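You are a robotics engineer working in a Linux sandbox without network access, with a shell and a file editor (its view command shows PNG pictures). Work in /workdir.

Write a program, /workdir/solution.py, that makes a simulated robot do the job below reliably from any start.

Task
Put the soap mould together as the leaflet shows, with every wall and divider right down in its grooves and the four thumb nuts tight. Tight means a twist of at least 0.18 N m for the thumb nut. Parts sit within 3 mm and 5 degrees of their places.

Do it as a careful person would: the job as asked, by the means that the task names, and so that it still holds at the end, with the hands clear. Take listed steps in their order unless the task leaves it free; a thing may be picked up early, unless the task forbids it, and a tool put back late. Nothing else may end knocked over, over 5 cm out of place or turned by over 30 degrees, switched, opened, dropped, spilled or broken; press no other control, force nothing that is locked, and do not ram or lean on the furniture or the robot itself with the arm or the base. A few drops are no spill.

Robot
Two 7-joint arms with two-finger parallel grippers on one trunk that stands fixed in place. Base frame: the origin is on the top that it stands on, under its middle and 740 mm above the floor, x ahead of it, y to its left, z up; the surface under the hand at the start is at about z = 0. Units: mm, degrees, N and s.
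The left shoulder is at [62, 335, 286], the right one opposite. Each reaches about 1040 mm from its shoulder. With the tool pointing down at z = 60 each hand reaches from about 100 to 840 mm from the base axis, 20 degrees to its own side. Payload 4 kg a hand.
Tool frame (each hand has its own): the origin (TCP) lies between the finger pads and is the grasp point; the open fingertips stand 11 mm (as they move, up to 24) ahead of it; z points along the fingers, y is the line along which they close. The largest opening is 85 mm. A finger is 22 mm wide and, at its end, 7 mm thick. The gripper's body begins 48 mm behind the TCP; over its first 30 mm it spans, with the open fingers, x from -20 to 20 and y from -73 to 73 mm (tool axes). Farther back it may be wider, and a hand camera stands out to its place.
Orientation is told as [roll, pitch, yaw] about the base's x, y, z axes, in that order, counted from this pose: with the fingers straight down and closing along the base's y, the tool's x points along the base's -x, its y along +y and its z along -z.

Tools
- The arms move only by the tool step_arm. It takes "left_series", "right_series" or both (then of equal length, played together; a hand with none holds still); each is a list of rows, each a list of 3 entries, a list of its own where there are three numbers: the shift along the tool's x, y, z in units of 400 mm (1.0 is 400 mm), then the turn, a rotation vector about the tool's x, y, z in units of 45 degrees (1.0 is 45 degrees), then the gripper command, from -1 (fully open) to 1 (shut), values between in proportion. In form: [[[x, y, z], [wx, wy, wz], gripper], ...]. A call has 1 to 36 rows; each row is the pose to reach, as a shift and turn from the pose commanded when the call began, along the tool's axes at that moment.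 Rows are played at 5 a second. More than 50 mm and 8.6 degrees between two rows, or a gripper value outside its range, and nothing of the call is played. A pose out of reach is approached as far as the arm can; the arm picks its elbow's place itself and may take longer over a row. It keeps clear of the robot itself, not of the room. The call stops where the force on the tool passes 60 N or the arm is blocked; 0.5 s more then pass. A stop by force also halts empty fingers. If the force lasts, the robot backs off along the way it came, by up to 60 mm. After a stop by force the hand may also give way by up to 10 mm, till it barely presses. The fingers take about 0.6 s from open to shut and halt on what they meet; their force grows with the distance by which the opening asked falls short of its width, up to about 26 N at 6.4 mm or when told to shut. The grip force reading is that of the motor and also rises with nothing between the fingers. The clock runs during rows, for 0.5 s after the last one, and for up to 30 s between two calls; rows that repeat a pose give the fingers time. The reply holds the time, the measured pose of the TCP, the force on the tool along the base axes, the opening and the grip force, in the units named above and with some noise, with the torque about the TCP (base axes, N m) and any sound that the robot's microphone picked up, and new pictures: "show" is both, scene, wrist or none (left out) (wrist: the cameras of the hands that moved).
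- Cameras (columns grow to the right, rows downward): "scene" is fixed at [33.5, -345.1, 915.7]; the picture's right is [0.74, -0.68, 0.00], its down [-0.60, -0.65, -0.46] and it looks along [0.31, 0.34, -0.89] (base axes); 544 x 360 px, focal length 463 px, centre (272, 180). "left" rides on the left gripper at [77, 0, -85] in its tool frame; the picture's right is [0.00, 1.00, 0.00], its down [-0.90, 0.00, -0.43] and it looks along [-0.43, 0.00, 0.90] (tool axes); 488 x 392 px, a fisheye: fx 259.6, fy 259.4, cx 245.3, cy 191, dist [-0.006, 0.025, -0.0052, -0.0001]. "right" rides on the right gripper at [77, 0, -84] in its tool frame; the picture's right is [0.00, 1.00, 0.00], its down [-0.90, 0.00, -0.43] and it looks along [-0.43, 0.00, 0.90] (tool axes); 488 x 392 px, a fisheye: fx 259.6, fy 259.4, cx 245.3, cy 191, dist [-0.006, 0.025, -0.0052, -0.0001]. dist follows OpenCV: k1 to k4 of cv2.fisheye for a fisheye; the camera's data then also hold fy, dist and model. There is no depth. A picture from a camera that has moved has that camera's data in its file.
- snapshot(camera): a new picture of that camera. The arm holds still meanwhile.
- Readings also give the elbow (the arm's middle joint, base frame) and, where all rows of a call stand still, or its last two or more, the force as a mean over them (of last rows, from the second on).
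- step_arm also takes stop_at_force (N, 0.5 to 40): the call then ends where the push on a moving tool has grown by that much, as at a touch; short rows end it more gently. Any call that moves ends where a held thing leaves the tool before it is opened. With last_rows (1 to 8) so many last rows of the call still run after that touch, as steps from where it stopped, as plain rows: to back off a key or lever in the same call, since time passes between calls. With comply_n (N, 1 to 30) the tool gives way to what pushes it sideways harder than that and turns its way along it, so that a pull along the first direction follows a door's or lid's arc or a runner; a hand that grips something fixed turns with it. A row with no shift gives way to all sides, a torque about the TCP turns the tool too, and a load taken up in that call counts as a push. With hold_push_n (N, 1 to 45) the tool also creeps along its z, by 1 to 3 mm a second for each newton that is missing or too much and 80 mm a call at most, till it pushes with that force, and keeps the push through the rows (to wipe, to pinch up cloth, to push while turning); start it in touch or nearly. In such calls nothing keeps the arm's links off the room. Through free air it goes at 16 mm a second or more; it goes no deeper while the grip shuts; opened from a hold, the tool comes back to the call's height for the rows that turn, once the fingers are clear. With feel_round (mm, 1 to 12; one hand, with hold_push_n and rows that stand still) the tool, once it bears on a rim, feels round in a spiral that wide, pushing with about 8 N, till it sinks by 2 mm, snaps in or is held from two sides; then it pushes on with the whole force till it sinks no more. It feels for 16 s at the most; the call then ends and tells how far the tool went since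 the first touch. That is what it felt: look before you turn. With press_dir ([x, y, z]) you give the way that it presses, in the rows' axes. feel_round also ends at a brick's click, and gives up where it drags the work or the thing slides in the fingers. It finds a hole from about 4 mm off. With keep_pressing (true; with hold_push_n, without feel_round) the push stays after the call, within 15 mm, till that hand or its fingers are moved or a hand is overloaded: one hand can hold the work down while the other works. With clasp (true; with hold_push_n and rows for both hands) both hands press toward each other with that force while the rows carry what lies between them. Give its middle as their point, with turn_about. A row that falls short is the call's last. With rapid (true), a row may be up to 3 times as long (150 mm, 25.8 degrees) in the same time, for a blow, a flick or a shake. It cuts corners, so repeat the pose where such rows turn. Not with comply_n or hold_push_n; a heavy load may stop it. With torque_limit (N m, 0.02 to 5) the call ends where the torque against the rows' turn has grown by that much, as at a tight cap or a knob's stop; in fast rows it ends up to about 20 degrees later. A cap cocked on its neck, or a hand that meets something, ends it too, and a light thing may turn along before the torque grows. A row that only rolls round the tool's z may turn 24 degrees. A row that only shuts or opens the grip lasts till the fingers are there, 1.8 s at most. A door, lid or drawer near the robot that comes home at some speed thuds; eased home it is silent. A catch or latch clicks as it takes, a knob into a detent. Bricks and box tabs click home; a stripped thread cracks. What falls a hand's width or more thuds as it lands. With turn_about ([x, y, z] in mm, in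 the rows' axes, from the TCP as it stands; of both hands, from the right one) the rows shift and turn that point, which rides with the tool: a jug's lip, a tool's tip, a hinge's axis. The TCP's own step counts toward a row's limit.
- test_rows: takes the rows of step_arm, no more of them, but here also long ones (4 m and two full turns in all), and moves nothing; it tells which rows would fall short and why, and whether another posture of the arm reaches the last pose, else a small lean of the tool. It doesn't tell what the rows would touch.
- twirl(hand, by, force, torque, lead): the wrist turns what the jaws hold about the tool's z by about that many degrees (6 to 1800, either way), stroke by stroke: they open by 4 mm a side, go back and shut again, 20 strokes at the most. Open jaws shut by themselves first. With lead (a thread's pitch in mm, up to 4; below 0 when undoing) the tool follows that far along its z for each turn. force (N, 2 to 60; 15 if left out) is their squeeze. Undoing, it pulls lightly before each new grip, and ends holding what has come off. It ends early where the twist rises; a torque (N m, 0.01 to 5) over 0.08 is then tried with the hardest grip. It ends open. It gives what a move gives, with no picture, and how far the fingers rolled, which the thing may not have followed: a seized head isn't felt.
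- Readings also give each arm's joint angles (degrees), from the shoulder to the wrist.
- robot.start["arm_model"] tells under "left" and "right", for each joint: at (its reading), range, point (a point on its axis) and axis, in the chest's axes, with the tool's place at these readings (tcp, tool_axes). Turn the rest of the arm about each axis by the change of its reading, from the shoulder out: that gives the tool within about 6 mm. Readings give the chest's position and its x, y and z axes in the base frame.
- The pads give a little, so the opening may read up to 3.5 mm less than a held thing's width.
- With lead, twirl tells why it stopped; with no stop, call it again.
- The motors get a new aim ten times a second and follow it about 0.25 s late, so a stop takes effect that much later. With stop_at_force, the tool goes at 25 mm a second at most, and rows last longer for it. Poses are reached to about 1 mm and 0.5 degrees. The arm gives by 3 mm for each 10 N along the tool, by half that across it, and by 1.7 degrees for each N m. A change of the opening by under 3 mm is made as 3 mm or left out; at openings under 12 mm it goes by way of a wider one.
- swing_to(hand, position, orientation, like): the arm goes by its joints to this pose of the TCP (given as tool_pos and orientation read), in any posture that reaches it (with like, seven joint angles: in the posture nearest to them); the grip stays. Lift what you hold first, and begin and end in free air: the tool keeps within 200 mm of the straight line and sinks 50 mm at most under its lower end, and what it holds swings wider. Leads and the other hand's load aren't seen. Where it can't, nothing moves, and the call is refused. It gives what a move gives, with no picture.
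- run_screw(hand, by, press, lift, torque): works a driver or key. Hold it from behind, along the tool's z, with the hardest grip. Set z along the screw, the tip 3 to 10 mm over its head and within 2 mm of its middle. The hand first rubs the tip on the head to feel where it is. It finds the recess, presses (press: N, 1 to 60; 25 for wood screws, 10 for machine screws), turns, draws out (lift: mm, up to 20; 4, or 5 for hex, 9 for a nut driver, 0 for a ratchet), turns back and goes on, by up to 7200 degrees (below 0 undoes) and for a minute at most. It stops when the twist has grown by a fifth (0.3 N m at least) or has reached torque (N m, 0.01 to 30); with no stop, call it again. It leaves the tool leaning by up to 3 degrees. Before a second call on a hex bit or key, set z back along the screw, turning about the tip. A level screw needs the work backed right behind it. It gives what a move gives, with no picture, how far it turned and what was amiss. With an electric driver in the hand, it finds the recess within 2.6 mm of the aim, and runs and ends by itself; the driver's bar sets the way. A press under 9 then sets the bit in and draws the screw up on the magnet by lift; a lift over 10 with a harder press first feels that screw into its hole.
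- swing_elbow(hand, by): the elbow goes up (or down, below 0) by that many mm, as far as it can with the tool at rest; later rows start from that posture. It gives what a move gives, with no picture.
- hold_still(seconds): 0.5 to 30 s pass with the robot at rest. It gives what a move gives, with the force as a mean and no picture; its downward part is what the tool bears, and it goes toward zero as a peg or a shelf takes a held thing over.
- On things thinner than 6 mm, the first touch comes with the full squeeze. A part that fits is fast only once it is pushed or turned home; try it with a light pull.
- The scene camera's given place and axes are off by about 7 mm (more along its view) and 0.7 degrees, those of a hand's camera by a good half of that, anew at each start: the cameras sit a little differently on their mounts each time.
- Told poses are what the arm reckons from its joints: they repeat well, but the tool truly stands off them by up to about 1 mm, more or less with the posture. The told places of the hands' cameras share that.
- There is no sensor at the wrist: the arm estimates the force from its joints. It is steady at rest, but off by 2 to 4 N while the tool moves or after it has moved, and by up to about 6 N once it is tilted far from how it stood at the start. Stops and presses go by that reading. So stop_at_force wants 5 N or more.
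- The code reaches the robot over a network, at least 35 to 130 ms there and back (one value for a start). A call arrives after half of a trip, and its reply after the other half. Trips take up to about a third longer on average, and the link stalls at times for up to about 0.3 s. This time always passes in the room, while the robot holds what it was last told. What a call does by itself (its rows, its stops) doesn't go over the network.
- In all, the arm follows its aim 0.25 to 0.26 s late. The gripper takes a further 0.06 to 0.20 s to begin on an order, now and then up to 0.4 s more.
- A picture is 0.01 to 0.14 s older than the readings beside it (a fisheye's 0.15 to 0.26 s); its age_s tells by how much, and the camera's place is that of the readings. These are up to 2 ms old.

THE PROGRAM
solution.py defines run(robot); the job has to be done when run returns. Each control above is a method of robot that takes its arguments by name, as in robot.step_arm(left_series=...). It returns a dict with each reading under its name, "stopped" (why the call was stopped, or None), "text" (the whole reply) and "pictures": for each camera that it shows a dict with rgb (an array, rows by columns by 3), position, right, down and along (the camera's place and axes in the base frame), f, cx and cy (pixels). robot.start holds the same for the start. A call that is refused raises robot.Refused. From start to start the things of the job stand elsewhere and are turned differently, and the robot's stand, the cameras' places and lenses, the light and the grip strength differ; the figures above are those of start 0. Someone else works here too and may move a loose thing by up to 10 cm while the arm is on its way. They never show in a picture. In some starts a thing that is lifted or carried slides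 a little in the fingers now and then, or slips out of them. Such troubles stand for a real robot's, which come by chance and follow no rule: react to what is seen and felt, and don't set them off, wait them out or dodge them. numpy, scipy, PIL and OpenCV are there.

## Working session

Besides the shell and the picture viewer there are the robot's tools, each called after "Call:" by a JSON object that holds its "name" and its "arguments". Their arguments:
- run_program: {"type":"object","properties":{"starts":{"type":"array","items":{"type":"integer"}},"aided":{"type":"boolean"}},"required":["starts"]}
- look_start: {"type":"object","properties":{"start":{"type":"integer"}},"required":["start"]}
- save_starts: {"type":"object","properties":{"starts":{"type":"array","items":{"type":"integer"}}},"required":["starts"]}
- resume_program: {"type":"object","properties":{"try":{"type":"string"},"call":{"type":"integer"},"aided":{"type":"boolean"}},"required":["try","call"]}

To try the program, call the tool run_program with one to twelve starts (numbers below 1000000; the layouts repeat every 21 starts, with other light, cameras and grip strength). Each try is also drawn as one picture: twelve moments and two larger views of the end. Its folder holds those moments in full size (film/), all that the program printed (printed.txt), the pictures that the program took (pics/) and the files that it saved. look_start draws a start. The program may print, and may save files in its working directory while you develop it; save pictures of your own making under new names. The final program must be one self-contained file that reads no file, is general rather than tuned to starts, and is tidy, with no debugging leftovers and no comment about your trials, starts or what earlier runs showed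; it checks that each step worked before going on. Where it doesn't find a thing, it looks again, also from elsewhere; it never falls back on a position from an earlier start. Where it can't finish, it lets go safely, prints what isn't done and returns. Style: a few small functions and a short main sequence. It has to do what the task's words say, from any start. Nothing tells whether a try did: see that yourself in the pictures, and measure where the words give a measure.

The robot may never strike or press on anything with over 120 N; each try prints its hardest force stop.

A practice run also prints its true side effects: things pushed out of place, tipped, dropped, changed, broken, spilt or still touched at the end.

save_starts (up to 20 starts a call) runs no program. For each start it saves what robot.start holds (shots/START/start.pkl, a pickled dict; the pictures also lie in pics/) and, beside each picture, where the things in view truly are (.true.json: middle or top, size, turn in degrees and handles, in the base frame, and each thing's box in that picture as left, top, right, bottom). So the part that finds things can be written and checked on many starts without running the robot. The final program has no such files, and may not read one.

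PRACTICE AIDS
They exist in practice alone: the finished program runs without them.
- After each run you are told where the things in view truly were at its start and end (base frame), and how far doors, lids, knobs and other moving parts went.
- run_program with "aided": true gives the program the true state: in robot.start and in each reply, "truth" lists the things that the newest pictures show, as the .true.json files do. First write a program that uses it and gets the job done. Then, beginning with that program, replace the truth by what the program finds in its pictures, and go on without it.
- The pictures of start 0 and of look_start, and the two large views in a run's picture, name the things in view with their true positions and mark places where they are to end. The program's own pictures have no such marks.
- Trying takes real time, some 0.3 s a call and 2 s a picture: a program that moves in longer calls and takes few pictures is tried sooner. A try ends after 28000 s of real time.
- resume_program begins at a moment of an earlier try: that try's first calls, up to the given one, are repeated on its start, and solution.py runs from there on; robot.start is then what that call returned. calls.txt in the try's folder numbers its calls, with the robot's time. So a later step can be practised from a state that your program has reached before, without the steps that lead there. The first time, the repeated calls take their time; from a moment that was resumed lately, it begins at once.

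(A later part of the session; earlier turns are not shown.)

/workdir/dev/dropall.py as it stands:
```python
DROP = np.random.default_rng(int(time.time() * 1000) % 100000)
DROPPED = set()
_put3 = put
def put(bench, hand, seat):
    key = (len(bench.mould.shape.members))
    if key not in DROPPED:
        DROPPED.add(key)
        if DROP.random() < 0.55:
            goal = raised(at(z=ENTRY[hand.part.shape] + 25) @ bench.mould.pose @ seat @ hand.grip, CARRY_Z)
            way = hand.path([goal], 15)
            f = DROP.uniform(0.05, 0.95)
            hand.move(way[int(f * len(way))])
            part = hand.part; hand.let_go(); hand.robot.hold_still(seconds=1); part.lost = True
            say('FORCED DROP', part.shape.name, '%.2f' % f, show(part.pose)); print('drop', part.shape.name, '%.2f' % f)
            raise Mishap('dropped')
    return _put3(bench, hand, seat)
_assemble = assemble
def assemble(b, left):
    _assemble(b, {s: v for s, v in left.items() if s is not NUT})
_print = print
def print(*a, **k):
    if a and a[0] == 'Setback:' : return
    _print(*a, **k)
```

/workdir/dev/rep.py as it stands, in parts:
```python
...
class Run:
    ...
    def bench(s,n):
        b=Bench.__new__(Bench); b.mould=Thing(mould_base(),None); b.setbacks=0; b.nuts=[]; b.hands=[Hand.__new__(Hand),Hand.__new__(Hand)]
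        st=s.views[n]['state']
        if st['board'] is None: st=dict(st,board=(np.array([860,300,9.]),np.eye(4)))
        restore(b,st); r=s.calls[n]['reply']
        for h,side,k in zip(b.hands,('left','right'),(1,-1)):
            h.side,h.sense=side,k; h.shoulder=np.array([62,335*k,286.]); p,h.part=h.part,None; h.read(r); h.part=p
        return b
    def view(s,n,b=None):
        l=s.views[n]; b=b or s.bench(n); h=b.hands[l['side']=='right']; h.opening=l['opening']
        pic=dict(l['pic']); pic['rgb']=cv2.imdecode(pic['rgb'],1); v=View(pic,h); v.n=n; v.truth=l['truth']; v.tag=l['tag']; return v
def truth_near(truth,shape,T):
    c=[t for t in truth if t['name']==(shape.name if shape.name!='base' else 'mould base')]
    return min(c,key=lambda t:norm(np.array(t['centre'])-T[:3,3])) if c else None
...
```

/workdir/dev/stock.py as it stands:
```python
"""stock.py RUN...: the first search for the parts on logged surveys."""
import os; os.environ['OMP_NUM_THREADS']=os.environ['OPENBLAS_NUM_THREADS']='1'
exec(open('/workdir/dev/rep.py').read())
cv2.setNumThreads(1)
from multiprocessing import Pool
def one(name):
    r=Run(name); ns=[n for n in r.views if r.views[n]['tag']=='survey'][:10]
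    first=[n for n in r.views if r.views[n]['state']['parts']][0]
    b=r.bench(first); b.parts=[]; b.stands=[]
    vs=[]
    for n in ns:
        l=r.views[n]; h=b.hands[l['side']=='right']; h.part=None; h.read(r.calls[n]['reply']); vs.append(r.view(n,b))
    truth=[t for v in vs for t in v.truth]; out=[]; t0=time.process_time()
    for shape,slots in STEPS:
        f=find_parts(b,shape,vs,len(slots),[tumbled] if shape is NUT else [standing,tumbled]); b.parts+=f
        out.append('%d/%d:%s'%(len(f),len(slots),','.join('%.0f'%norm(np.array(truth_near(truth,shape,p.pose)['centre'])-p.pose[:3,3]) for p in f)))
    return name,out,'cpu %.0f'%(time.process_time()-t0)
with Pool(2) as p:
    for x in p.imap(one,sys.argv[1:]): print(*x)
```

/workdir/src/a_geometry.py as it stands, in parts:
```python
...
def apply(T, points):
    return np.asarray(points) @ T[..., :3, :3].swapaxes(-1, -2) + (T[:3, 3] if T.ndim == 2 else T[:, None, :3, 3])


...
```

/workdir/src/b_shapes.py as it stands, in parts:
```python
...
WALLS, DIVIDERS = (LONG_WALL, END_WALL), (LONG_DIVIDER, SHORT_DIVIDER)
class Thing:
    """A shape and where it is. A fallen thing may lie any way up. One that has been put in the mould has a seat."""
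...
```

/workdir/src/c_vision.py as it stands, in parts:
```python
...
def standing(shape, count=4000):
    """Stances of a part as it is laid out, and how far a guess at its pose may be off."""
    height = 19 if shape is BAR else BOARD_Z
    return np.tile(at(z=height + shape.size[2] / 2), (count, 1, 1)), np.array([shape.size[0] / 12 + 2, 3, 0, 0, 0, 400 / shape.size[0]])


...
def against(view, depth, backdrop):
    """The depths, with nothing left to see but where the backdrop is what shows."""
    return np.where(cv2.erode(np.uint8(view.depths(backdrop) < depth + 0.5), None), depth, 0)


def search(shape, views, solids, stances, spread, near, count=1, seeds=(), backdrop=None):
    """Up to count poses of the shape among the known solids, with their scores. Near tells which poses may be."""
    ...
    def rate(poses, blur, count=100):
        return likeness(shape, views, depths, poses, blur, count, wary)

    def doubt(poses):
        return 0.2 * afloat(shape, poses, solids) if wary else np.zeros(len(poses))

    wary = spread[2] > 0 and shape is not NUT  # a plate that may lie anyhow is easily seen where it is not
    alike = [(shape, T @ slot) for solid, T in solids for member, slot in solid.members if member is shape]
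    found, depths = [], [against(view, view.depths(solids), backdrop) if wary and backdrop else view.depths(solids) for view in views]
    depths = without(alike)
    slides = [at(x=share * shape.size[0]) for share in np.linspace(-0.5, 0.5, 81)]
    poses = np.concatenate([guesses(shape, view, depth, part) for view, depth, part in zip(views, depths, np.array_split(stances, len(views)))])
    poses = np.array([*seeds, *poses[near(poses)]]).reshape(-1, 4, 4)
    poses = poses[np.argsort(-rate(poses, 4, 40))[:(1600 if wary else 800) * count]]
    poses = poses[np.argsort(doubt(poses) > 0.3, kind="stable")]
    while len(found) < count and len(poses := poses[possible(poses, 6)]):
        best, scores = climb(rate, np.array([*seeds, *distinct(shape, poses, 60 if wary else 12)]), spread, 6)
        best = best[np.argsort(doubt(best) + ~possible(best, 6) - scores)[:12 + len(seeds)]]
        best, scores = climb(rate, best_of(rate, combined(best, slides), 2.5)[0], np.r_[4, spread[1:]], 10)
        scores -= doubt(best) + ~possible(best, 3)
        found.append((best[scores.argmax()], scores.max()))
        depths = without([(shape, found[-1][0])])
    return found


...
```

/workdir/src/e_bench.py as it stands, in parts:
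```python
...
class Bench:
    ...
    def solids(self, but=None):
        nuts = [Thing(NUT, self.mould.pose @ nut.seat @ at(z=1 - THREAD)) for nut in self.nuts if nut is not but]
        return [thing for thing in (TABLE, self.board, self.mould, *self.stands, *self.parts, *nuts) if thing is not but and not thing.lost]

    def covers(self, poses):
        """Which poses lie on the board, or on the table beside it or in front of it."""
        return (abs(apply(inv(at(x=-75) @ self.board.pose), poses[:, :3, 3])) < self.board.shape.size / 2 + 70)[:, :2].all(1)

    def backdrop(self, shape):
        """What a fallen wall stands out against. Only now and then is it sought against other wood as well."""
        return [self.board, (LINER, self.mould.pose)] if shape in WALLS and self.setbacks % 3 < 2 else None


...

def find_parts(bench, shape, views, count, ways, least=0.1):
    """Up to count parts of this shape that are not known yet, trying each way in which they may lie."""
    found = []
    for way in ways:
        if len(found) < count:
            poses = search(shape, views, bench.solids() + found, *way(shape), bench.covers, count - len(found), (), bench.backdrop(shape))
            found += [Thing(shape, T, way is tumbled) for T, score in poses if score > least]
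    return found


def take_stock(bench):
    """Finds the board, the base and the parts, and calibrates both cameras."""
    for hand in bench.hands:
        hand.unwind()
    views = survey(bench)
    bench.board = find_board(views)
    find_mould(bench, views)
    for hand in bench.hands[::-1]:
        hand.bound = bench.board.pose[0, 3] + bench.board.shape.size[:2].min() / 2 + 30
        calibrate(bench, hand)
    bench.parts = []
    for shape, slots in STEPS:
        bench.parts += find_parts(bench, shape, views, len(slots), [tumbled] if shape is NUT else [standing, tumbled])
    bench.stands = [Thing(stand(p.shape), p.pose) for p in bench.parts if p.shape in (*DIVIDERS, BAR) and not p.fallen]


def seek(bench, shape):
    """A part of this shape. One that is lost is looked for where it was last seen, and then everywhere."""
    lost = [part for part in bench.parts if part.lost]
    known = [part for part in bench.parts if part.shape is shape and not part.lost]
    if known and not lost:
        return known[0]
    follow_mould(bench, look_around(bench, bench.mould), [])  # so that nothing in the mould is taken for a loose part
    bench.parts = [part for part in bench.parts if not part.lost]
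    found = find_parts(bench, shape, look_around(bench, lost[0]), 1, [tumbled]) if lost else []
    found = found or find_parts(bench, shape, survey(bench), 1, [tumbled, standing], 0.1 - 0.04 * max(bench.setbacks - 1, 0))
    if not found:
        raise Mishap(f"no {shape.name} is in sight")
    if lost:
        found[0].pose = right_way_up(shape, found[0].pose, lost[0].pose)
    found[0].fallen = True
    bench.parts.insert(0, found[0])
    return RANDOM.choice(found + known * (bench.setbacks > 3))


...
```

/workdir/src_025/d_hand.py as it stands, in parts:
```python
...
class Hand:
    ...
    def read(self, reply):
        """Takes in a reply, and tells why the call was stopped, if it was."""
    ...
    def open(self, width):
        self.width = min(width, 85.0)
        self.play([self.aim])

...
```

```bash
cd /workdir && sed -i 's/backdrop) if wary and backdrop else view/backdrop) if backdrop else view/' src/c_vision.py && sed -i 's/"""What a fallen wall stands out against\./"""What a wall stands out against./' src/e_bench.py && cat > /tmp/st3.py <<'E'
import os; os.environ['OMP_NUM_THREADS']=os.environ['OPENBLAS_NUM_THREADS']='1'
exec(open('/workdir/dev/rep.py').read())
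cv2.setNumThreads(1)
from multiprocessing import Pool
def one(name):
    global RANDOM
    r=Run(name); ns=[n for n in r.views if r.views[n]['tag']=='survey'][:10]
    first=[n for n in r.views if r.views[n]['state']['parts']][0]
    b=r.bench(first); b.parts=[]; b.stands=[]
    vs=[]
    for n in ns:
        l=r.views[n]; h=b.hands[l['side']=='right']; h.part=None; h.read(r.calls[n]['reply']); vs.append(r.view(n,b))
    truth=[t for v in vs for t in v.truth]; out=[]
    for s in range(4 if name.endswith('135') else 1):
        RANDOM=np.random.default_rng(s+3); b.parts=[]
        for shape in WALLS:
            f=search(shape,vs,b.solids(),*standing(shape),b.covers,2,(),b.backdrop(shape)); b.parts+=[Thing(shape,T) for T,_ in f]
            out+=['%.0f(%.2f)'%(norm(np.array(truth_near(truth,shape,T)['centre'])-T[:3,3]),sc) for T,sc in f]
    return name,*out
with Pool(2) as p:
    for x in p.imap(one,sys.argv[1:]): print(*x)
E
time python3 /tmp/st3.py $(ls runs | grep -E '^0(19|21|22|25)_start')
```

```text
019_start110 1(0.34) 1(0.32) 1(0.42) 2(0.39)
019_start113 1(0.43) 0(0.40) 1(0.57) 0(0.41)
019_start114 0(0.42) 0(0.40) 0(0.48) 1(0.42)
019_start115 1(0.37) 1(0.34) 1(0.55) 1(0.39)
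019_start116 0(0.38) 0(0.37) 1(0.52) 2(0.43)
019_start117 2(0.40) 2(0.40) 1(0.54) 1(0.50)
019_start118 1(0.38) 0(0.38) 2(0.49) 1(0.42)
019_start119 658(0.60) 1(0.36) 1(0.45) 1(0.42)
021_start126 2(0.34) 1(0.35) 1(0.47) 1(0.44)
021_start129 2(0.37) 1(0.35) 1(0.43) 1(0.19)
021_start130 1(0.36) 1(0.37) 1(0.44) 2(0.13)
021_start135 231(0.42) 1(0.35) 1(0.46) 2(0.40) 150(0.44) 2(0.36) 1(0.46) 2(0.40) 2(0.36) 1(0.36) 1(0.47) 2(0.40) 1(0.35) 1(0.36) 1(0.46) 2(0.40)
021_start141 1(0.46) 1(0.40) 1(0.54) 0(0.49)
021_start142 1(0.42) 1(0.42) 0(0.48) 1(0.44)
021_start143 1(0.43) 1(0.42) 1(0.52) 1(0.49)
021_start144 1(0.38) 1(0.34) 1(0.59) 1(0.30)
021_start145 0(0.37) 0(0.36) 1(0.49) 0(0.47)
021_start146 0(0.41) 1(0.41) 1(0.55) 1(0.29)
022_start130 2(0.39) 1(0.39) 1(0.47) 3(0.17)
022_start146 1(0.42) 1(0.37) 0(0.54) 2(0.28)
022_start147 1(0.37) 2(0.36) 1(0.44) 1(0.38)
022_start148 1(0.41) 1(0.39) 0(0.48) 2(0.42)
022_start149 1(0.39) 0(0.42) 1(0.50) 1(0.46)
022_start150 2(0.38) 1(0.37) 0(0.54) 4(0.27)
022_start151 1(0.43) 0(0.42) 1(0.54) 1(0.26)
022_start152 2(0.35) 1(0.34) 1(0.49) 1(0.43)
022_start165 656(0.57) 0(0.39) 0(0.55) 2(0.27)
022_start167 1(0.39) 0(0.40) 0(0.54) 2(0.23)
025_start153 1(0.37) 1(0.37) 1(0.55) 0(0.52)
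025_start154 1(0.32) 0(0.32) 2(0.46) 2(0.40)
025_start155 0(0.34) 0(0.31) 1(0.48) 2(0.34)
025_start156 1(0.39) 1(0.35) 1(0.52) 1(0.39)
025_start157 677(0.44) 0(0.36) 0(0.55) 2(0.36)
025_start158 1(0.37) 2(0.37) 1(0.52) 1(0.38)
025_start159 1(0.44) 1(0.37) 1(0.45) 1(0.38)
025_start160 1(0.36) 1(0.37) 1(0.54) 1(0.49)
real	3m13.447s
user	6m15.574s
sys	0m2.826s
```

```bash
cd /workdir && python3 - <<'E'
def sub(f,a,b,n=1):
    s=open(f).read(); assert s.count(a)>=1,(f,a); assert n!=1 or s.count(a)==1,(f,a,s.count(a)); open(f,'w').write(s.replace(a,b))
A,B,C,E,G,F='src/a_geometry.py','src/b_shapes.py','src/c_vision.py','src/e_bench.py','src/g_steps.py','src/f_plan.py'
sub(C,"backdrop) if backdrop else view","backdrop) if wary and backdrop else view")
sub(E,'"""What a wall stands out against.','"""What a fallen wall stands out against.')
sub(E,'''    def covers(self, poses):''','''    def on_board(self, poses):
        return (abs(apply(inv(self.board.pose), poses[:, :3, 3])) < self.board.shape.size / 2 - 15)[:, :2].all(1)

    def covers(self, poses):''')
sub(E,'''            poses = search(shape, views, bench.solids() + found, *way(shape), bench.covers, count''','''            near = bench.covers if way is tumbled else bench.on_board
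            poses = search(shape, views, bench.solids() + found, *way(shape), near, count''')
E
sed -i 's/\*standing(shape),b.covers/*standing(shape),b.on_board/; s/    return name,\*out/    m=min((b.board.shape.size\/2-abs(apply(inv(b.board.pose),t["centre"])))[:2].min() for t in truth if t["name"] in KIND and t["name"]!="thumb nut"); return name,*out,"margin %.0f"%m/; s/range(4 if/range(6 if/' /tmp/st3.py; time python3 /tmp/st3.py $(ls runs | grep -E '^0(19|21|22|25)_start')
```

```text
019_start110 1(0.35) 1(0.32) 1(0.42) 1(0.37) margin 22
019_start113 1(0.43) 0(0.41) 1(0.56) 0(0.40) margin 22
019_start114 1(0.43) 0(0.39) 1(0.45) 0(0.43) margin 15
019_start115 1(0.37) 0(0.36) 0(0.51) 1(0.38) margin 22
019_start116 0(0.39) 1(0.39) 1(0.51) 2(0.41) margin 22
019_start117 2(0.41) 2(0.39) 0(0.51) 1(0.50) margin 16
019_start118 0(0.39) 1(0.39) 2(0.45) 0(0.41) margin 18
019_start119 1(0.36) 1(0.35) 1(0.43) 1(0.44) margin 30
021_start126 2(0.36) 1(0.35) 0(0.44) 0(0.43) margin 19
021_start129 1(0.37) 1(0.36) 1(0.42) 1(0.15) margin 18
021_start130 1(0.37) 1(0.36) 1(0.43) 1(0.14) margin 18
021_start135 1(0.38) 1(0.36) 1(0.45) 1(0.40) 1(0.38) 1(0.36) 1(0.45) 1(0.40) 1(0.38) 1(0.36) 1(0.45) 1(0.40) 1(0.38) 1(0.36) 1(0.45) 2(0.40) 1(0.38) 1(0.36) 1(0.45) 2(0.40) 1(0.38) 1(0.36) 1(0.45) 2(0.40) margin 27
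021_start141 1(0.47) 1(0.40) 0(0.51) 1(0.50) margin 22
021_start142 1(0.43) 1(0.41) 0(0.48) 1(0.46) margin 20
021_start143 1(0.44) 1(0.41) 1(0.52) 1(0.48) margin 22
021_start144 1(0.38) 1(0.37) 0(0.57) 1(0.28) margin 18
021_start145 0(0.38) 0(0.39) 0(0.49) 1(0.44) margin 21
021_start146 0(0.42) 0(0.42) 1(0.55) 1(0.28) margin 21
022_start130 2(0.40) 1(0.38) 1(0.46) 2(0.16) margin 18
022_start146 1(0.41) 1(0.38) 0(0.53) 2(0.25) margin 22
022_start147 1(0.38) 1(0.36) 1(0.41) 0(0.40) margin 24
022_start148 1(0.42) 1(0.39) 1(0.44) 1(0.44) margin 34
022_start149 1(0.40) 0(0.41) 1(0.49) 1(0.43) margin 22
022_start150 2(0.39) 1(0.39) 0(0.54) 1(0.26) margin 18
022_start151 1(0.44) 1(0.41) 1(0.53) 1(0.24) margin 22
022_start152 2(0.37) 1(0.34) 1(0.43) 1(0.41) margin 22
022_start165 1(0.39) 1(0.38) 0(0.54) 2(0.25) margin 30
022_start167 1(0.40) 0(0.40) 0(0.53) 1(0.22) margin 15
025_start153 1(0.39) 1(0.38) 0(0.53) 0(0.53) margin 22
025_start154 1(0.33) 1(0.31) 2(0.41) 1(0.39) margin 24
025_start155 0(0.35) 0(0.33) 1(0.44) 1(0.30) margin 22
025_start156 1(0.41) 1(0.35) 1(0.48) 1(0.41) margin 23
025_start157 1(0.36) 0(0.38) 1(0.53) 1(0.37) margin 30
025_start158 1(0.37) 1(0.39) 1(0.52) 1(0.37) margin 26
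025_start159 1(0.44) 1(0.38) 1(0.41) 1(0.39) margin 20
025_start160 1(0.36) 1(0.36) 2(0.50) 1(0.49) margin 18
real	3m28.425s
user	6m47.263s
sys	0m2.776s
```

```bash
cd /workdir && python3 - <<'E'
def sub(f,a,b,n=1):
    s=open(f).read(); assert s.count(a)>=1,(f,a); assert n!=1 or s.count(a)==1,(f,a,s.count(a)); open(f,'w').write(s.replace(a,b))
E='src/e_bench.py'
sub(E,"self.board.shape.size / 2 - 15)","self.board.shape.size / 2 - 7)")
sub(E,"ways, least=0.1):","ways, least):")
sub(E,"else [standing, tumbled])","else [standing, tumbled], 0.05)")
sub(E,"1, [tumbled]) if lost","1, [tumbled], 0.1) if lost")
E
sed -i 's/\[standing,tumbled\])/[standing,tumbled],0.05)/' dev/stock.py
python3 /tmp/st3.py 021_start135 022_start167; python3 dev/fake.py 0 | tail -3; sed -n 95,150p src/e_bench.py
```

```text
021_start135 1(0.38) 1(0.22) 1(0.45) 1(0.40) 1(0.38) 1(0.22) 1(0.45) 1(0.40) 1(0.38) 1(0.36) 1(0.45) 1(0.40) 1(0.34) 1(0.22) 1(0.45) 2(0.40) 1(0.38) 1(0.36) 1(0.45) 2(0.40) 1(0.38) 1(0.36) 1(0.45) 2(0.40) margin 27
022_start167 1(0.39) 0(0.40) 0(0.53) 1(0.22) margin 15
    let go left [497. 245.  91. 166.   0.] roll -3 tilt 0
The mould is together and its nuts are tight.
t 1006.0999999999973 {'choose_pick': 8.5, 'choose_pick#': 32, 'choose_seat': 0.1, 'choose_seat#': 16, 'choose_spot': 2.7, 'choose_spot#': 2, 'tighten': 0.1, 'tighten#': 4}
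    mould.pose = pose


def right_way_up(shape, T, before):
    """Nothing lands upside down and on edge. A wall or bar that lies on its side is taken not to have swung end for end."""
    if shape not in (*WALLS, BAR):
        return T @ turned(x=180) if shape in DIVIDERS and T[2, 2] < -0.7 else T
    return max(T, T @ turned(y=180), key=lambda P: P[2, 2] + 0.7 * P[:3, 0] @ before[:3, 0])


def find_parts(bench, shape, views, count, ways, least):
    """Up to count parts of this shape that are not known yet, trying each way in which they may lie."""
    found = []
    for way in ways:
        if len(found) < count:
            near = bench.covers if way is tumbled else bench.on_board
            poses = search(shape, views, bench.solids() + found, *way(shape), near, count - len(found), (), bench.backdrop(shape))
            found += [Thing(shape, T, way is tumbled) for T, score in poses if score > least]
    return found


def take_stock(bench):
    """Finds the board, the base and the parts, and calibrates both cameras."""
    for hand in bench.hands:
        hand.unwind()
    views = survey(bench)
    bench.board = find_board(views)
    find_mould(bench, views)
    for hand in bench.hands[::-1]:
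        hand.bound = bench.board.pose[0, 3] + bench.board.shape.size[:2].min() / 2 + 30
        calibrate(bench, hand)
    bench.parts = []
    for shape, slots in STEPS:
        bench.parts += find_parts(bench, shape, views, len(slots), [tumbled] if shape is NUT else [standing, tumbled], 0.05)
    bench.stands = [Thing(stand(p.shape), p.pose) for p in bench.parts if p.shape in (*DIVIDERS, BAR) and not p.fallen]


def seek(bench, shape):
    """A part of this shape. One that is lost is looked for where it was last seen, and then everywhere."""
    lost = [part for part in bench.parts if part.lost]
    known = [part for part in bench.parts if part.shape is shape and not part.lost]
    if known and not lost:
        return known[0]
    follow_mould(bench, look_around(bench, bench.mould), [])  # so that nothing in the mould is taken for a loose part
    bench.parts = [part for part in bench.parts if not part.lost]
    found = find_parts(bench, shape, look_around(bench, lost[0]), 1, [tumbled], 0.1) if lost else []
    found = found or find_parts(bench, shape, survey(bench), 1, [tumbled, standing], 0.1 - 0.04 * max(bench.setbacks - 1, 0))
    if not found:
        raise Mishap(f"no {shape.name} is in sight")
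    if lost:
        found[0].pose = right_way_up(shape, found[0].pose, lost[0].pose)
    found[0].fallen = True
    bench.parts.insert(0, found[0])
    return RANDOM.choice(found + known * (bench.setbacks > 3))
```

```bash
cd /workdir && sed -i 's/self.board.shape.size \/ 2 - 7)/self.board.shape.size \/ 2 - 9)/' src/e_bench.py && sed -i 's/60 if wary else 12/60 if wary else 24/' src/c_vision.py && python3 /tmp/st3.py 021_start135 022_start167 && python3 dev/stock.py 021_start129 021_start126 && cp -r src src_026 && python3 dev/build.py log.py dropall.py && python3 -m py_compile solution.py
```

```text
021_start135 1(0.38) 1(0.36) 1(0.45) 1(0.40) 1(0.38) 1(0.36) 1(0.45) 1(0.40) 1(0.38) 1(0.36) 1(0.45) 2(0.40) 1(0.37) 1(0.36) 1(0.45) 1(0.40) 1(0.37) 1(0.36) 1(0.45) 1(0.40) 1(0.38) 1(0.36) 1(0.45) 1(0.40) margin 27
022_start167 1(0.39) 0(0.41) 0(0.54) 1(0.23) margin 15
021_start129 ['2/2:1,1', '2/2:1,1', '1/1:1', '3/3:2,1,2', '2/2:2,2', '4/4:1,2,5,4'] cpu 46
021_start126 ['2/2:2,1', '2/2:1,0', '1/1:1', '3/3:1,0,1', '2/2:1,0', '4/4:0,0,1,7'] cpu 47
```

Call:
{"name": "run_program", "arguments": {"starts": [153,156,158,160], "aided": true}}

```text
start 153: the program ran to its end; ended at 1009 s after 591 calls; force stops 0; side effects: mould side2 was dropped, not set down; mould end2 was dropped, not set down; mould side1 was dropped, not set down; picture: runs/026_start153/film.png
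truly, at the start (base frame, mm): mould base middle [401.0, 146.0, 53.0], turned 92.0 degrees; long wall middle [380.0, 370.0, 34.0], turned 0.0 degrees; end wall middle [302.0, -150.0, 34.0], turned 180.0 degrees; clamp bar middle [360.0, -258.0, 25.0], turned -90.0 degrees; long wall middle [380.0, 316.0, 34.0], turned 0.0 degrees; end wall middle [458.0, -150.0, 34.0], turned 0.0 degrees; clamp bar middle [360.0, -312.0, 25.0], turned -90.0 degrees; long divider middle [380.0, 425.0, 30.0], turned 0.0 degrees; short divider middle [306.0, -205.0, 30.0], turned 0.0 degrees; short divider middle [454.0, -205.0, 30.0], turned 0.0 degrees; short divider middle [350.0, 480.0, 30.0], turned 0.0 degrees; thumb nut middle [235.0, 238.0, 17.0], turned 12.0 degrees; thumb nut middle [255.0, 180.0, 17.0], turned -90.0 degrees; thumb nut middle [233.0, 131.0, 17.0], turned 163.0 degrees; thumb nut middle [255.0, 50.0, 17.0], turned -90.0 degrees; mould leaflet middle [645.0, 95.0, 133.0], turned -90.0 degrees
truly, at the end (base frame, mm): mould base middle [401.0, 146.0, 53.0], turned 92.0 degrees; long wall middle [472.0, 148.0, 46.0], turned 92.0 degrees; end wall middle [398.0, 249.0, 46.0], turned -178.0 degrees; clamp bar middle [398.0, 249.0, 77.0], turned -88.0 degrees; long wall middle [330.0, 144.0, 46.0], turned -88.0 degrees; end wall middle [404.0, 41.0, 46.0], turned 2.0 degrees; clamp bar middle [405.0, 42.0, 77.0], turned 92.0 degrees; long divider middle [401.0, 145.0, 48.0], turned -88.0 degrees; short divider middle [401.0, 145.0, 48.0], turned 2.0 degrees; short divider middle [402.0, 95.0, 48.0], turned 2.0 degrees; short divider middle [399.0, 195.0, 48.0], turned 2.0 degrees; thumb nut middle [235.0, 238.0, 17.0], turned 12.0 degrees; thumb nut middle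 [255.0, 180.0, 17.0], turned -90.0 degrees; thumb nut middle [233.0, 131.0, 17.0], turned 163.0 degrees; thumb nut middle [255.0, 50.0, 17.0], turned -90.0 degrees; blue t-shirt middle [161.0, 672.0, 37.0], its own corners (two of the hem, then the upper outer ends) [[143.0, 630.0, 8.0], [148.0, 696.0, 7.0], [143.0, 763.0, 7.0], [204.0, 617.0, 7.0]], the middle of its top edge [171.0, 711.0, 42.0], 20% lying open
drop long wall 0.31
drop long wall 0.88
drop end wall 0.76
drop end wall 0.76
drop long divider 0.18
drop short divider 0.90
drop clamp bar 0.29
The mould is together and its nuts are tight.

start 156: the program ran to its end; ended at 856 s after 519 calls; force stops 0; side effects: none; picture: runs/026_start156/film.png
truly, at the start (base frame, mm): mould base middle [408.0, 134.0, 53.0], turned -91.0 degrees; long wall middle [381.0, 365.0, 34.0], turned -1.0 degrees; end wall middle [297.0, -154.0, 34.0], turned 179.0 degrees; clamp bar middle [353.0, -263.0, 25.0], turned -91.0 degrees; long wall middle [380.0, 311.0, 34.0], turned -1.0 degrees; end wall middle [453.0, -156.0, 34.0], turned -1.0 degrees; clamp bar middle [353.0, -317.0, 25.0], turned -91.0 degrees; long divider middle [382.0, 420.0, 30.0], turned -1.0 degrees; short divider middle [300.0, -209.0, 30.0], turned -1.0 degrees; short divider middle [448.0, -211.0, 30.0], turned -1.0 degrees; short divider middle [352.0, 475.0, 30.0], turned -1.0 degrees; thumb nut middle [222.0, 254.0, 12.0], turned 145.0 degrees; thumb nut middle [234.0, 162.0, 17.0], turned 52.0 degrees; thumb nut middle [213.0, 91.0, 13.0], turned -85.0 degrees; thumb nut middle [252.0, 46.0, 17.0], turned -91.0 degrees; mould leaflet middle [645.0, 95.0, 133.0], turned -90.0 degrees
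truly, at the end (base frame, mm): mould base middle [408.0, 135.0, 53.0], turned -91.0 degrees; long wall middle [480.0, 134.0, 46.0], turned 89.0 degrees; end wall middle [409.0, 239.0, 46.0], turned 179.0 degrees; clamp bar middle [410.0, 239.0, 77.0], turned -91.0 degrees; long wall middle [337.0, 136.0, 46.0], turned -91.0 degrees; end wall middle [408.0, 31.0, 46.0], turned -1.0 degrees; clamp bar middle [407.0, 31.0, 77.0], turned -91.0 degrees; long divider middle [408.0, 135.0, 48.0], turned -90.0 degrees; short divider middle [408.0, 85.0, 48.0], turned -1.0 degrees; short divider middle [408.0, 135.0, 48.0], turned -1.0 degrees; short divider middle [409.0, 185.0, 48.0], turned -1.0 degrees; thumb nut middle [222.0, 254.0, 12.0], turned 146.0 degrees; thumb nut middle [234.0, 162.0, 17.0], turned 52.0 degrees; thumb nut middle [213.0, 91.0, 13.0], turned -85.0 degrees; thumb nut middle [252.0, 46.0, 17.0], turned -91.0 degrees; blue t-shirt middle [160.0, 672.0, 37.0], its own corners (two of the hem, then the upper outer ends) [[142.0, 630.0, 8.0], [147.0, 696.0, 7.0], [143.0, 763.0, 7.0], [204.0, 617.0, 7.0]], the middle of its top edge [171.0, 711.0, 42.0], 20% lying open
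drop long wall 0.48
drop long wall 0.06
drop end wall 0.81
drop long divider 0.12
drop short divider 0.35
drop clamp bar 0.30
The mould is together and its nuts are tight.

start 158: the program ran to its end; ended at 1429 s after 818 calls; force stops 0; side effects: none; picture: runs/026_start158/film.png
truly, at the start (base frame, mm): mould base middle [360.0, 140.0, 53.0], turned -90.0 degrees; long wall middle [330.0, 370.0, 34.0], turned 0.0 degrees; end wall middle [252.0, -150.0, 34.0], turned 180.0 degrees; clamp bar middle [310.0, -258.0, 25.0], turned -90.0 degrees; long wall middle [330.0, 316.0, 34.0], turned 0.0 degrees; end wall middle [408.0, -150.0, 34.0], turned 0.0 degrees; clamp bar middle [310.0, -312.0, 25.0], turned -90.0 degrees; long divider middle [330.0, 425.0, 30.0], turned 0.0 degrees; short divider middle [256.0, -205.0, 30.0], turned 0.0 degrees; short divider middle [404.0, -205.0, 30.0], turned 0.0 degrees; short divider middle [300.0, 480.0, 30.0], turned 0.0 degrees; thumb nut middle [205.0, 245.0, 17.0], turned -90.0 degrees; thumb nut middle [187.0, 186.0, 17.0], turned 5.0 degrees; thumb nut middle [193.0, 136.0, 17.0], turned 56.0 degrees; thumb nut middle [205.0, 50.0, 17.0], turned -90.0 degrees; embroidery hoop middle [650.0, 110.0, 495.0], turned -90.0 degrees
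truly, at the end (base frame, mm): mould base middle [360.0, 140.0, 53.0], turned -90.0 degrees; long wall middle [289.0, 141.0, 46.0], turned -90.0 degrees; end wall middle [361.0, 245.0, 46.0], turned 180.0 degrees; clamp bar middle [310.0, -258.0, 25.0], turned -90.0 degrees; long wall middle [431.0, 140.0, 46.0], turned 90.0 degrees; end wall middle [361.0, 37.0, 46.0], turned 0.0 degrees; clamp bar middle [310.0, -312.0, 25.0], turned -90.0 degrees; long divider middle [360.0, 141.0, 48.0], turned 90.0 degrees; short divider middle [360.0, 141.0, 48.0], turned 180.0 degrees; short divider middle [360.0, 191.0, 48.0], turned 0.0 degrees; short divider middle [290.0, 447.0, 19.0], turned 0.0 degrees; thumb nut middle [205.0, 245.0, 17.0], turned -90.0 degrees; thumb nut middle [187.0, 186.0, 17.0], turned 5.0 degrees; thumb nut middle [193.0, 136.0, 17.0], turned 56.0 degrees; thumb nut middle [205.0, 50.0, 17.0], turned -90.0 degrees; blue t-shirt middle [111.0, 672.0, 37.0], its own corners (two of the hem, then the upper outer ends) [[93.0, 630.0, 8.0], [98.0, 696.0, 7.0], [93.0, 763.0, 7.0], [154.0, 617.0, 7.0]], the middle of its top edge [121.0, 711.0, 42.0], 20% lying open
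drop end wall 0.38
drop end wall 0.69
drop long divider 0.67
drop short divider 0.16
drop short divider 0.49
Not done. Still to fit: 1 x short divider, 2 x clamp bar, 4 x thumb nut - nuts still to tighten: 4

start 160: the program ran to its end; ended at 645 s after 398 calls; force stops 0; side effects: none; picture: runs/026_start160/film.png
truly, at the start (base frame, mm): mould base middle [410.0, 140.0, 53.0], turned -90.0 degrees; long wall middle [380.0, 370.0, 34.0], turned 0.0 degrees; end wall middle [302.0, -150.0, 34.0], turned -180.0 degrees; clamp bar middle [360.0, -258.0, 25.0], turned -90.0 degrees; long wall middle [380.0, 316.0, 34.0], turned 0.0 degrees; end wall middle [458.0, -150.0, 34.0], turned 0.0 degrees; clamp bar middle [360.0, -312.0, 25.0], turned -90.0 degrees; long divider middle [380.0, 425.0, 30.0], turned 0.0 degrees; short divider middle [306.0, -205.0, 30.0], turned 0.0 degrees; short divider middle [454.0, -205.0, 30.0], turned 0.0 degrees; short divider middle [350.0, 480.0, 30.0], turned 0.0 degrees; thumb nut middle [238.0, 230.0, 17.0], turned -107.0 degrees; thumb nut middle [255.0, 180.0, 17.0], turned -90.0 degrees; thumb nut middle [255.0, 115.0, 17.0], turned -90.0 degrees; thumb nut middle [255.0, 50.0, 17.0], turned -90.0 degrees; mould leaflet middle [645.0, 95.0, 133.0], turned -90.0 degrees
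truly, at the end (base frame, mm): mould base middle [410.0, 140.0, 53.0], turned -90.0 degrees; long wall middle [482.0, 141.0, 46.0], turned 90.0 degrees; end wall middle [410.0, 244.0, 46.0], turned -180.0 degrees; clamp bar middle [360.0, -258.0, 25.0], turned -90.0 degrees; long wall middle [339.0, 141.0, 46.0], turned -90.0 degrees; end wall middle [411.0, 36.0, 46.0], turned 0.0 degrees; clamp bar middle [360.0, -312.0, 25.0], turned -90.0 degrees; long divider middle [410.0, 140.0, 48.0], turned -90.0 degrees; short divider middle [306.0, -205.0, 30.0], turned 0.0 degrees; short divider middle [454.0, -205.0, 30.0], turned 0.0 degrees; short divider middle [361.0, 389.0, 11.0], turned 0.0 degrees; thumb nut middle [238.0, 230.0, 17.0], turned -107.0 degrees; thumb nut middle [255.0, 180.0, 17.0], turned -90.0 degrees; thumb nut middle [255.0, 115.0, 17.0], turned -90.0 degrees; thumb nut middle [255.0, 50.0, 17.0], turned -90.0 degrees; blue t-shirt middle [160.0, 672.0, 37.0], its own corners (two of the hem, then the upper outer ends) [[142.0, 630.0, 8.0], [147.0, 696.0, 7.0], [143.0, 763.0, 7.0], [204.0, 617.0, 7.0]], the middle of its top edge [171.0, 711.0, 42.0], 20% lying open
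drop long wall 0.40
drop end wall 0.73
Not done. Still to fit: 3 x short divider, 2 x clamp bar, 4 x thumb nut - nuts still to tighten: 4
```

```bash
cd /workdir && cat dev/dg.sh; grep -n "MISHAP\|FORCED\|install" runs/026_start160/diag.txt | cut -c1-200 | tail -40; echo; grep -n "MISHAP\|FORCED\|install" runs/026_start158/diag.txt | cut -c1-200 | tail -40
```

```text
#!/bin/bash
# dg.sh run from to [width]
awk -v a=$2 -v b=$3 '$1+0>=a && $1+0<=b' /workdir/runs/$1/diag.txt | sed -E -e 's/"(right|left) joints allow[^"]*",? ?//; s/\{.hand.: .(right|left)., //; s/, .press_dir.: \[[^]]*\]//; s/; the commanded pose[^|]*//; s/stopped in row ([0-9]+) \((right|left) hand\): /r\1 /; s/the force on the tool changed by as much as was asked/TOUCH/; s/ +/ /g; s/M \[[^]]*\] //; s/TRUE d=/T/; s/step_arm //; s/\| \[\]//' | cut -c1-${4:-200}
15:  41   86.8  install long wall 2 setbacks 0
25:  56  138.4    FORCED DROP long wall 0.40 [360.1 234.7 158.4 -41.1   0.2]
26:  56  138.4    MISHAP in install dropped
27:  56  138.4  install long wall 2 setbacks 1
50:  98  200.6  install long wall 1 setbacks 0
69: 124  241.0  install end wall 2 setbacks 0
90: 150  288.0  install end wall 1 setbacks 0
100: 165  310.4    FORCED DROP end wall 0.73 [421.7  -7.3 157.8   0.2   0.4]
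101: 165  310.4    MISHAP in install dropped
102: 165  310.4  install end wall 1 setbacks 1
132: 219  399.9  install long divider 1 setbacks 0
151: 247  446.0  install short divider 3 setbacks 0
160: 260  464.8      MISHAP in put the short divider slipped out of the fingers
161: 260  464.8  install short divider 3 setbacks 1
172: 286  504.6      MISHAP in grasp the fingers did not get round the short divider
173: 287  505.8  install short divider 3 setbacks 2
180: 297  518.3      MISHAP in grasp the fingers did not get round the short divider
181: 298  519.4  install short divider 3 setbacks 3
188: 308  532.3      MISHAP in grasp the fingers did not get round the short divider
189: 309  533.4  install short divider 3 setbacks 4
196: 319  546.0      MISHAP in grasp the fingers did not get round the short divider
197: 320  547.0  install short divider 3 setbacks 5
204: 330  559.7      MISHAP in grasp the fingers did not get round the short divider
205: 331  560.8  install short divider 3 setbacks 6
212: 341  573.4      MISHAP in grasp the fingers did not get round the short divider
213: 342  574.4  install short divider 3 setbacks 7
220: 352  587.1      MISHAP in grasp the fingers did not get round the short divider
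221: 353  588.2  install short divider 3 setbacks 8
228: 363  600.8      MISHAP in grasp the fingers did not get round the short divider
229: 364  601.9  install short divider 3 setbacks 9
236: 374  614.6      MISHAP in grasp the fingers did not get round the short divider
237: 375  615.6  install short divider 3 setbacks 10
244: 385  628.2      MISHAP in grasp the fingers did not get round the short divider
245: 386  629.3  install short divider 3 setbacks 11
252: 396  642.0      MISHAP in grasp the fingers did not get round the short divider

214: 383  686.0      MISHAP in choose_push no hand can get at the short divider
215: 383  686.0  install short divider 3 setbacks 4
238: 426  763.0  install short divider 2 setbacks 0
241: 426  763.0      MISHAP in choose_push no hand can get at the short divider
242: 427  765.1  install short divider 2 setbacks 1
252: 449  803.4      MISHAP in choose_push no hand can get at the short divider
253: 450  805.3  install short divider 2 setbacks 2
260: 466  828.0      MISHAP in choose_push no hand can get at the short divider
261: 466  828.0  install short divider 2 setbacks 3
268: 482  853.4      MISHAP in choose_push no hand can get at the short divider
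269: 482  853.4  install short divider 2 setbacks 4
276: 498  878.9      MISHAP in choose_push no hand can get at the short divider
277: 498  878.9  install short divider 2 setbacks 5
290: 529  937.7    FORCED DROP short divider 0.49 [308.1 -39.3 153.2  90.2   0.4]
291: 529  937.7    MISHAP in install dropped
292: 529  937.7  install short divider 2 setbacks 6
323: 585 1037.3  install short divider 1 setbacks 0
326: 585 1037.3      MISHAP in choose_push no hand can get at the short divider
327: 586 1039.6  install short divider 1 setbacks 1
334: 602 1060.6      MISHAP in choose_push no hand can get at the short divider
335: 602 1060.6  install short divider 1 setbacks 2
342: 618 1089.2      MISHAP in choose_push no hand can get at the short divider
343: 618 1089.2  install short divider 1 setbacks 3
353: 639 1130.8      MISHAP in choose_push no hand can get at the short divider
354: 640 1133.0  install short divider 1 setbacks 4
364: 661 1167.6      MISHAP in choose_push no hand can get at the short divider
365: 662 1169.7  install short divider 1 setbacks 5
375: 683 1203.6      MISHAP in choose_push no hand can get at the short divider
376: 684 1205.5  install short divider 1 setbacks 6
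386: 705 1237.4      MISHAP in choose_push no hand can get at the short divider
387: 706 1239.3  install short divider 1 setbacks 7
397: 727 1274.1      MISHAP in choose_push no hand can get at the short divider
398: 728 1276.0  install short divider 1 setbacks 8
408: 749 1307.3      MISHAP in choose_push no hand can get at the short divider
409: 750 1309.2  install short divider 1 setbacks 9
419: 771 1344.3      MISHAP in choose_push no hand can get at the short divider
420: 772 1346.3  install short divider 1 setbacks 10
430: 793 1381.7      MISHAP in choose_push no hand can get at the short divider
431: 794 1383.8  install short divider 1 setbacks 11
441: 815 1418.6      MISHAP in choose_push no hand can get at the short divider
```

```bash
cd /workdir && dev/dg.sh 026_start160 247 310 220; echo; dev/dg.sh 026_start158 330 450 220
```

```text
 247 446.0 mould [245, 247] q 0.84 moved [0.3 0.4 0.1] T[-0.1 -0.8 -0. ] dyaw -0 tilt 0
 247 446.0 -> refine long divider [245, 247] q 0.90 moved [-0. -0. 0.2 0. 0.4 0.1] T[-0.1 -0.8 -0.2] dyaw -0 tilt 0
 247 446.0 -> misfit [-0. -0. 0.2 0. 0.4 0.1]
 247 446.0 install short divider 3 setbacks 0
 247 446.0 pick short divider [349.2 481.1 30. 180. 0. ] 
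 248 446.0 -> choose_pick left grip [-17. 0. 22.6 0. 0. 0. ] roll 21 tilt 0
 252 453.4 -> refine short divider [250, 252] q 0.88 moved [-0.8 1.4 0. 0. 0. 0.2] T[-0.1 0.2 -0. ] dyaw -0 tilt 0
 252 453.4 -> relocate [ 350.1 479.8 30. -179.9 0. ] T[-0.1 0.2 -0. ] dyaw -0 tilt 0
 253 453.4 -> choose_pick left grip [-17. 0. 22.6 0. 0. 0. ] roll 20 tilt 0
 256 460.2 -> grasp width 4.0 off [ 0.6 0. 0.6 0. -0.1 0. ]
 259 463.2 put left [ 0. 50. 21. 180. 0.] roll -27
 260 464.8 left {} pos [395.8, 345.2, 175.0] F [1.2, -1.1, -0.1] w 0.0 | r4 the held thing left the tool| ['heard: thud']
 260 464.8 MISHAP in put the short divider slipped out of the fingers
 260 464.8 install short divider 3 setbacks 1
 260 464.8 look_around base [410.1 140.8 27. 0.2 0. ]
 268 475.1 mould [262, 264, 266, 268] q 0.83 moved [ 0.1 -0.3 -0. ] T[-0.1 -0.6 -0. ] dyaw -0 tilt 0
 268 475.1 look_around short divider [ 378.2 345.2 153. -179.7 0.3]
 276 485.6 -> search short divider [270, 272] [ 361.2 389.8 12.9 -179.9 85.3] 0.64 cpu 6.2
 276 485.6 pick short divider [ 361.2 389.8 12.9 -179.9 85.3] fallen
 277 485.6 -> choose_pick left grip [ 51. -21.4 0. 90. 0. 0. ] roll 13 tilt 5
 281 497.0 -> refine short divider [279, 281] q 0.95 moved [ 0.4 0.7 0.7 -6.1 0.1 0.3] T[ 0.2 -0. -1.3] dyaw -0 tilt 90
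 281 497.0 -> relocate [ 360.6 389. 11. -179.9 90. ] T[ 0.4 -0. -0. ] dyaw -0 tilt 90 notches 81 other -58
 282 497.0 -> choose_pick left grip [ 51. -20.4 0. 90. 0. 0. ] roll 7 tilt 0
 284 502.6 left {'stop_at_force': 9} pos [309.6, 388.9, 41.0] F [0.1, -2.2, 5.3] w 54.0 | r14 TOUCH
 286 504.6 MISHAP in grasp the fingers did not get round the short divider
 287 505.8 install short divider 3 setbacks 2
 287 505.8 pick short divider [ 360.6 389. 11. -179.9 90. ] fallen
 288 505.8 -> choose_pick left grip [ 51. -20.4 0. 90. 0. 0. ] roll 7 tilt 0
 292 510.6 -> refine short divider [290, 292] q 0.93 moved [-0.1 -1.5 0.1 -1.5 0.1 0.5] T[ 0.3 0.1 -1.5] dyaw -1 tilt 90
 292 510.6 -> relocate [ 360.5 389.1 11. -179.9 90. ] T[ 0.5 -0.1 -0. ] dyaw -0 tilt 90 notches 88 other -64
 293 510.6 -> choose_pick left grip [ 51. -20.4 0. 90. 0. 0. ] roll 7 tilt 0
 295 516.2 left {'stop_at_force': 9} pos [309.4, 389.3, 41.0] F [-0.3, -2.0, 4.5] w 54.0 | r14 TOUCH
 297 518.3 MISHAP in grasp the fingers did not get round the short divider
 298 519.4 install short divider 3 setbacks 3
 298 519.4 pick short divider [ 360.5 389.1 11. -179.9 90. ] fallen
 299 519.4 -> choose_pick left grip [ 51. -20.4 0. 90. 0. 0. ] roll 7 tilt 0
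 303 524.8 -> refine short divider [301, 303] q 0.93 moved [-0.1 -1.5 0.1 -2. 0. 0.5] T[ 0.3 -0.1 -1.5] dyaw -1 tilt 90
 303 524.8 -> relocate [ 360.5 389.3 11. -179.8 90. ] T[ 0.5 -0.3 -0. ] dyaw -0 tilt 90 notches 90 other -61
 304 524.8 -> choose_pick left grip [ 51. -20.4 0. 90. 0. 0. ] roll 7 tilt 0
 306 530.3 left {'stop_at_force': 9} pos [309.0, 389.7, 40.1] F [-0.4, -1.3, 0.5] w 54.0 | r14 TOUCH
 308 532.3 MISHAP in grasp the fingers did not get round the short divider
 309 533.4 install short divider 3 setbacks 4
 309 533.4 pick short divider [ 360.5 389.3 11. -179.8 90. ] fallen
 310 533.4 -> choose_pick left grip [ 51. -20.4 0. 90. 0. 0. ] roll 7 tilt 0

 331 606.5 let go at [-48.1 282.3 125.7 180. 0. ] F [0.8, 0.0, -0.5] w 4.1
 332 607.6 SOUND ['heard: thud']
 333 609.2 hold_still right {'seconds': 1} pos [381.3, -459.9, 280.1] F [-0.6, -0.1, -0.3] w 16.1 | None 
 333 609.2 FORCED DROP short divider 0.16 [ 312.2 422. 152.7 -180. 0. ]
 333 609.2 MISHAP in install dropped
 333 609.2 install short divider 3 setbacks 1
 333 609.2 look_around base [360.4 139.7 27. 0. 0. ]
 341 620.5 mould [335, 337, 339, 341] q 0.84 moved [-0.4 1.6 0. ] T[ 0. -1.4 -0. ] dyaw -0 tilt 0
 341 620.5 look_around short divider [ 312.2 422. 152.7 -180. 0. ]
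 349 630.1 -> search short divider [343, 345] [ 315.3 444.2 20.4 -179.4 114.1] 0.64 cpu 6.5
 349 630.1 pick short divider [ 315.3 444.2 20.4 -179.4 114.1] fallen
 349 630.1 -> choose_pick none
 350 630.1 -> choose_push left [398.8 456.5 42.3 90.2 0. ] [-35. -0.1]
 354 643.6 -> refine short divider [352, 354] q 0.81 moved [ 0.2 0.3 -0.8 0.4 -0.2 -0.3] T[ 0.9 0.4 -1. ] dyaw 0 tilt 114
 354 643.6 -> relocate [315.1 443.6 21. 179.9 114.5] T[ 0.9 0.4 -1. ] dyaw 0 tilt 114 notches 63 other -44
 355 643.6 -> choose_push left [398.6 455.6 42.9 90. 0. ] [-35. -0.]
 360 654.9 MISHAP in pick the short divider lay too close to something
 361 656.2 install short divider 3 setbacks 2
 361 656.2 pick short divider [283.7 443.5 21. 179.9 114.5] fallen
 361 656.2 -> choose_pick none
 362 656.2 -> choose_push left [367.2 455.5 42.9 90. 0. ] [-35. -0.]
 366 661.0 -> refine short divider [364, 366] q 0.89 moved [-5.5 0.4 4. -3.3 -0.1 0. ] T[ 0.8 -0.3 -0.7] dyaw 0 tilt 111
 366 661.0 -> relocate [289.2 447.3 19.7 179.8 111.2] T[ 0.8 -0.3 -0.7] dyaw 0 tilt 111 notches 78 other -46
 366 661.0 MISHAP in choose_push no hand can get at the short divider
 367 663.0 install short divider 3 setbacks 3
 367 663.0 look_around base [360. 141.4 27. 0. 0. ]
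 375 675.6 mould [369, 371, 373, 375] q 0.85 moved [ 0. -0.3 0. ] T[ 0. -1. -0.] dyaw -0 tilt 0
 375 675.6 look_around short divider [289.2 447.3 19.7 179.8 111.2]
 383 686.0 -> search short divider [377, 379] [289.7 447.7 21.4 178.7 113.4] 0.63 cpu 5.4
 383 686.0 pick short divider [289.7 447.7 21.4 178.7 113.4] fallen
 383 686.0 -> choose_pick none
 383 686.0 MISHAP in choose_push no hand can get at the short divider
 383 686.0 install short divider 3 setbacks 4
 383 686.0 look_around base [360. 141. 27. 0.1 0. ]
 391 702.6 mould [385, 387, 389, 391] q 0.83 moved [-0.1 0.1 -0. ] T[ 0.1 -1.2 -0. ] dyaw -0 tilt 0
 391 702.6 look_around short divider [289.7 447.7 21.4 178.7 113.4]
 399 711.5 -> search short divider [393, 395] [289.9 447.7 20.9 0.4 112.2] 0.61 cpu 5.6
 399 711.5 pick short divider [ 404.7 -205.5 30. 0.3 0. ] 
 401 719.5 -> choose_pick right grip [17. 0. 22.6 0. 0. 0. ] roll 36 tilt 0
 405 725.6 -> refine short divider [403, 405] q 0.93 moved [ 1. 0.2 0. -0. 0. -0.1] T[ 0.3 0.7 -0. ] dyaw -0 tilt 0
 405 725.6 -> relocate [ 403.7 -205.7 30. -179.9 0. ] T[ 0.3 0.7 -0. ] dyaw -0 tilt 0
 406 725.6 -> choose_pick right grip [17. 0. 22.6 0. 0. 0. ] roll 36 tilt 0
 409 732.2 -> grasp width 4.1 off [-0.3 0. -0.2 0. 0.1 0. ]
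 412 735.8 put right [ 0. 50. 21. 180. 0.] roll 77
 414 739.6 mould [414] q 0.87 moved [ 0.6 -0.9 0. ] T[-0.6 -0.3 -0. ] dyaw -0 tilt 0
 414 739.6 -> refine short divider [414] q 0.69 moved [ 0. 0.4 -0. -0. 0. 0.2] T[-0.1 0.8 -0.7] dyaw -0 tilt 0
 416 741.8 mould [416] q 0.85 moved [-0.2 -0.1 0. ] T[-0.3 -0.2 -0. ] dyaw -0 tilt 0
 416 741.8 -> refine short divider [416] q 0.66 moved [-0. 0.4 -0. -0. 0. 0.3] T[ 0.1 0.8 -0.2] dyaw -0 tilt 0
 420 756.5 right {'stop_at_force': 7} pos [342.9, 190.6, 71.0] F [1.0, -1.0, 1.4] w 4.1 | r23 TOUCH
 420 756.5 -> work_in 0.2
 420 756.5 let go at [ 0. 49.9 21.2 -179.9 0.3] F [1.0, -1.0, 1.4] w 4.1
 422 758.5 misfit
 426 763.0 mould [424, 426] q 0.85 moved [ 0.1 -0.1 0. ] T[-0.4 -0.1 -0. ] dyaw -0 tilt 0
 426 763.0 -> refine short divider [424, 426] q 0.86 moved [-0.8 -0.2 0.8 -0. 0.7 -0.3] T[-1.1 0.8 -0.8] dyaw 0 tilt 0
 426 763.0 -> misfit [-0.8 -0.2 0.8 -0. 0.7 -0.3]
 426 763.0 install short divider 2 setbacks 0
 426 763.0 pick short divider [289.9 447.7 20.9 0.4 112.2] fallen
 426 763.0 -> choose_pick none
 426 763.0 MISHAP in choose_push no hand can get at the short divider
 427 765.1 install short divider 2 setbacks 1
 427 765.1 look_around base [360.4 140.1 27. 0.1 0. ]
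 436 781.4 mould [430, 432, 434, 436] q 0.85 moved [-0.4 1.2 -0.1] T[-0. -1.3 -0. ] dyaw -0 tilt 0
 436 781.4 look_around short divider [289.9 447.7 20.9 0.4 112.2]
 444 791.2 -> search short divider [438, 440] [ 289.8 447.8 20.7 -179.3 113.9] 0.62 cpu 5.4
 444 791.2 pick short divider [ 289.8 447.8 20.7 -179.3 113.9] fallen
 444 791.2 -> choose_pick none
 445 791.2 -> choose_push left [373.4 448.1 42.5 90.2 0. ] [-35. -0.1]
 449 803.4 -> refine short divider [447, 449] q 0.89 moved [ 0.4 -0.8 -0.4 -2.6 -0.4 -0.5] T[ 0.5 -0.1 -1.1] dyaw 0 tilt 111
 449 803.4 -> relocate [289.5 447.1 20.1 179.5 111.3] T[ 0.5 -0.1 -1.1] dyaw 0 tilt 111 notches 59 other -41
 449 803.4 MISHAP in choose_push no hand can get at the short divider
 450 805.3 install short divider 2 setbacks 2
 450 805.3 look_around base [360. 141.3 27. 0. 0. ]
```

```bash
cd /workdir && cat /tmp/v1.py; python3 /tmp/v1.py 026_start160 276 293 && cp v/t.png v/a.png; python3 /tmp/v1.py 026_start158 349 367 && cp v/t.png v/b.png
```

```text
import sys
sys.path.insert(0,'/workdir/dev')
from rep import *
R=Run(sys.argv[1]); ns=[n for n in R.views if int(sys.argv[2])<=n<=int(sys.argv[3])]
print(ns)
ims=[]
for n in ns:
    v=R.view(n); im=v.rgb[...,::-1].copy(); cv2.putText(im,str(n),(5,18),0,0.6,(0,0,255),2); ims.append(im)
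while len(ims)%2: ims.append(ims[0]*0)
cv2.imwrite('/workdir/v/t.png',np.vstack([np.hstack(ims[i:i+2]) for i in range(0,len(ims),2)]))
[276, 279, 281, 290, 292]
[349, 352, 354, 364, 366]
```

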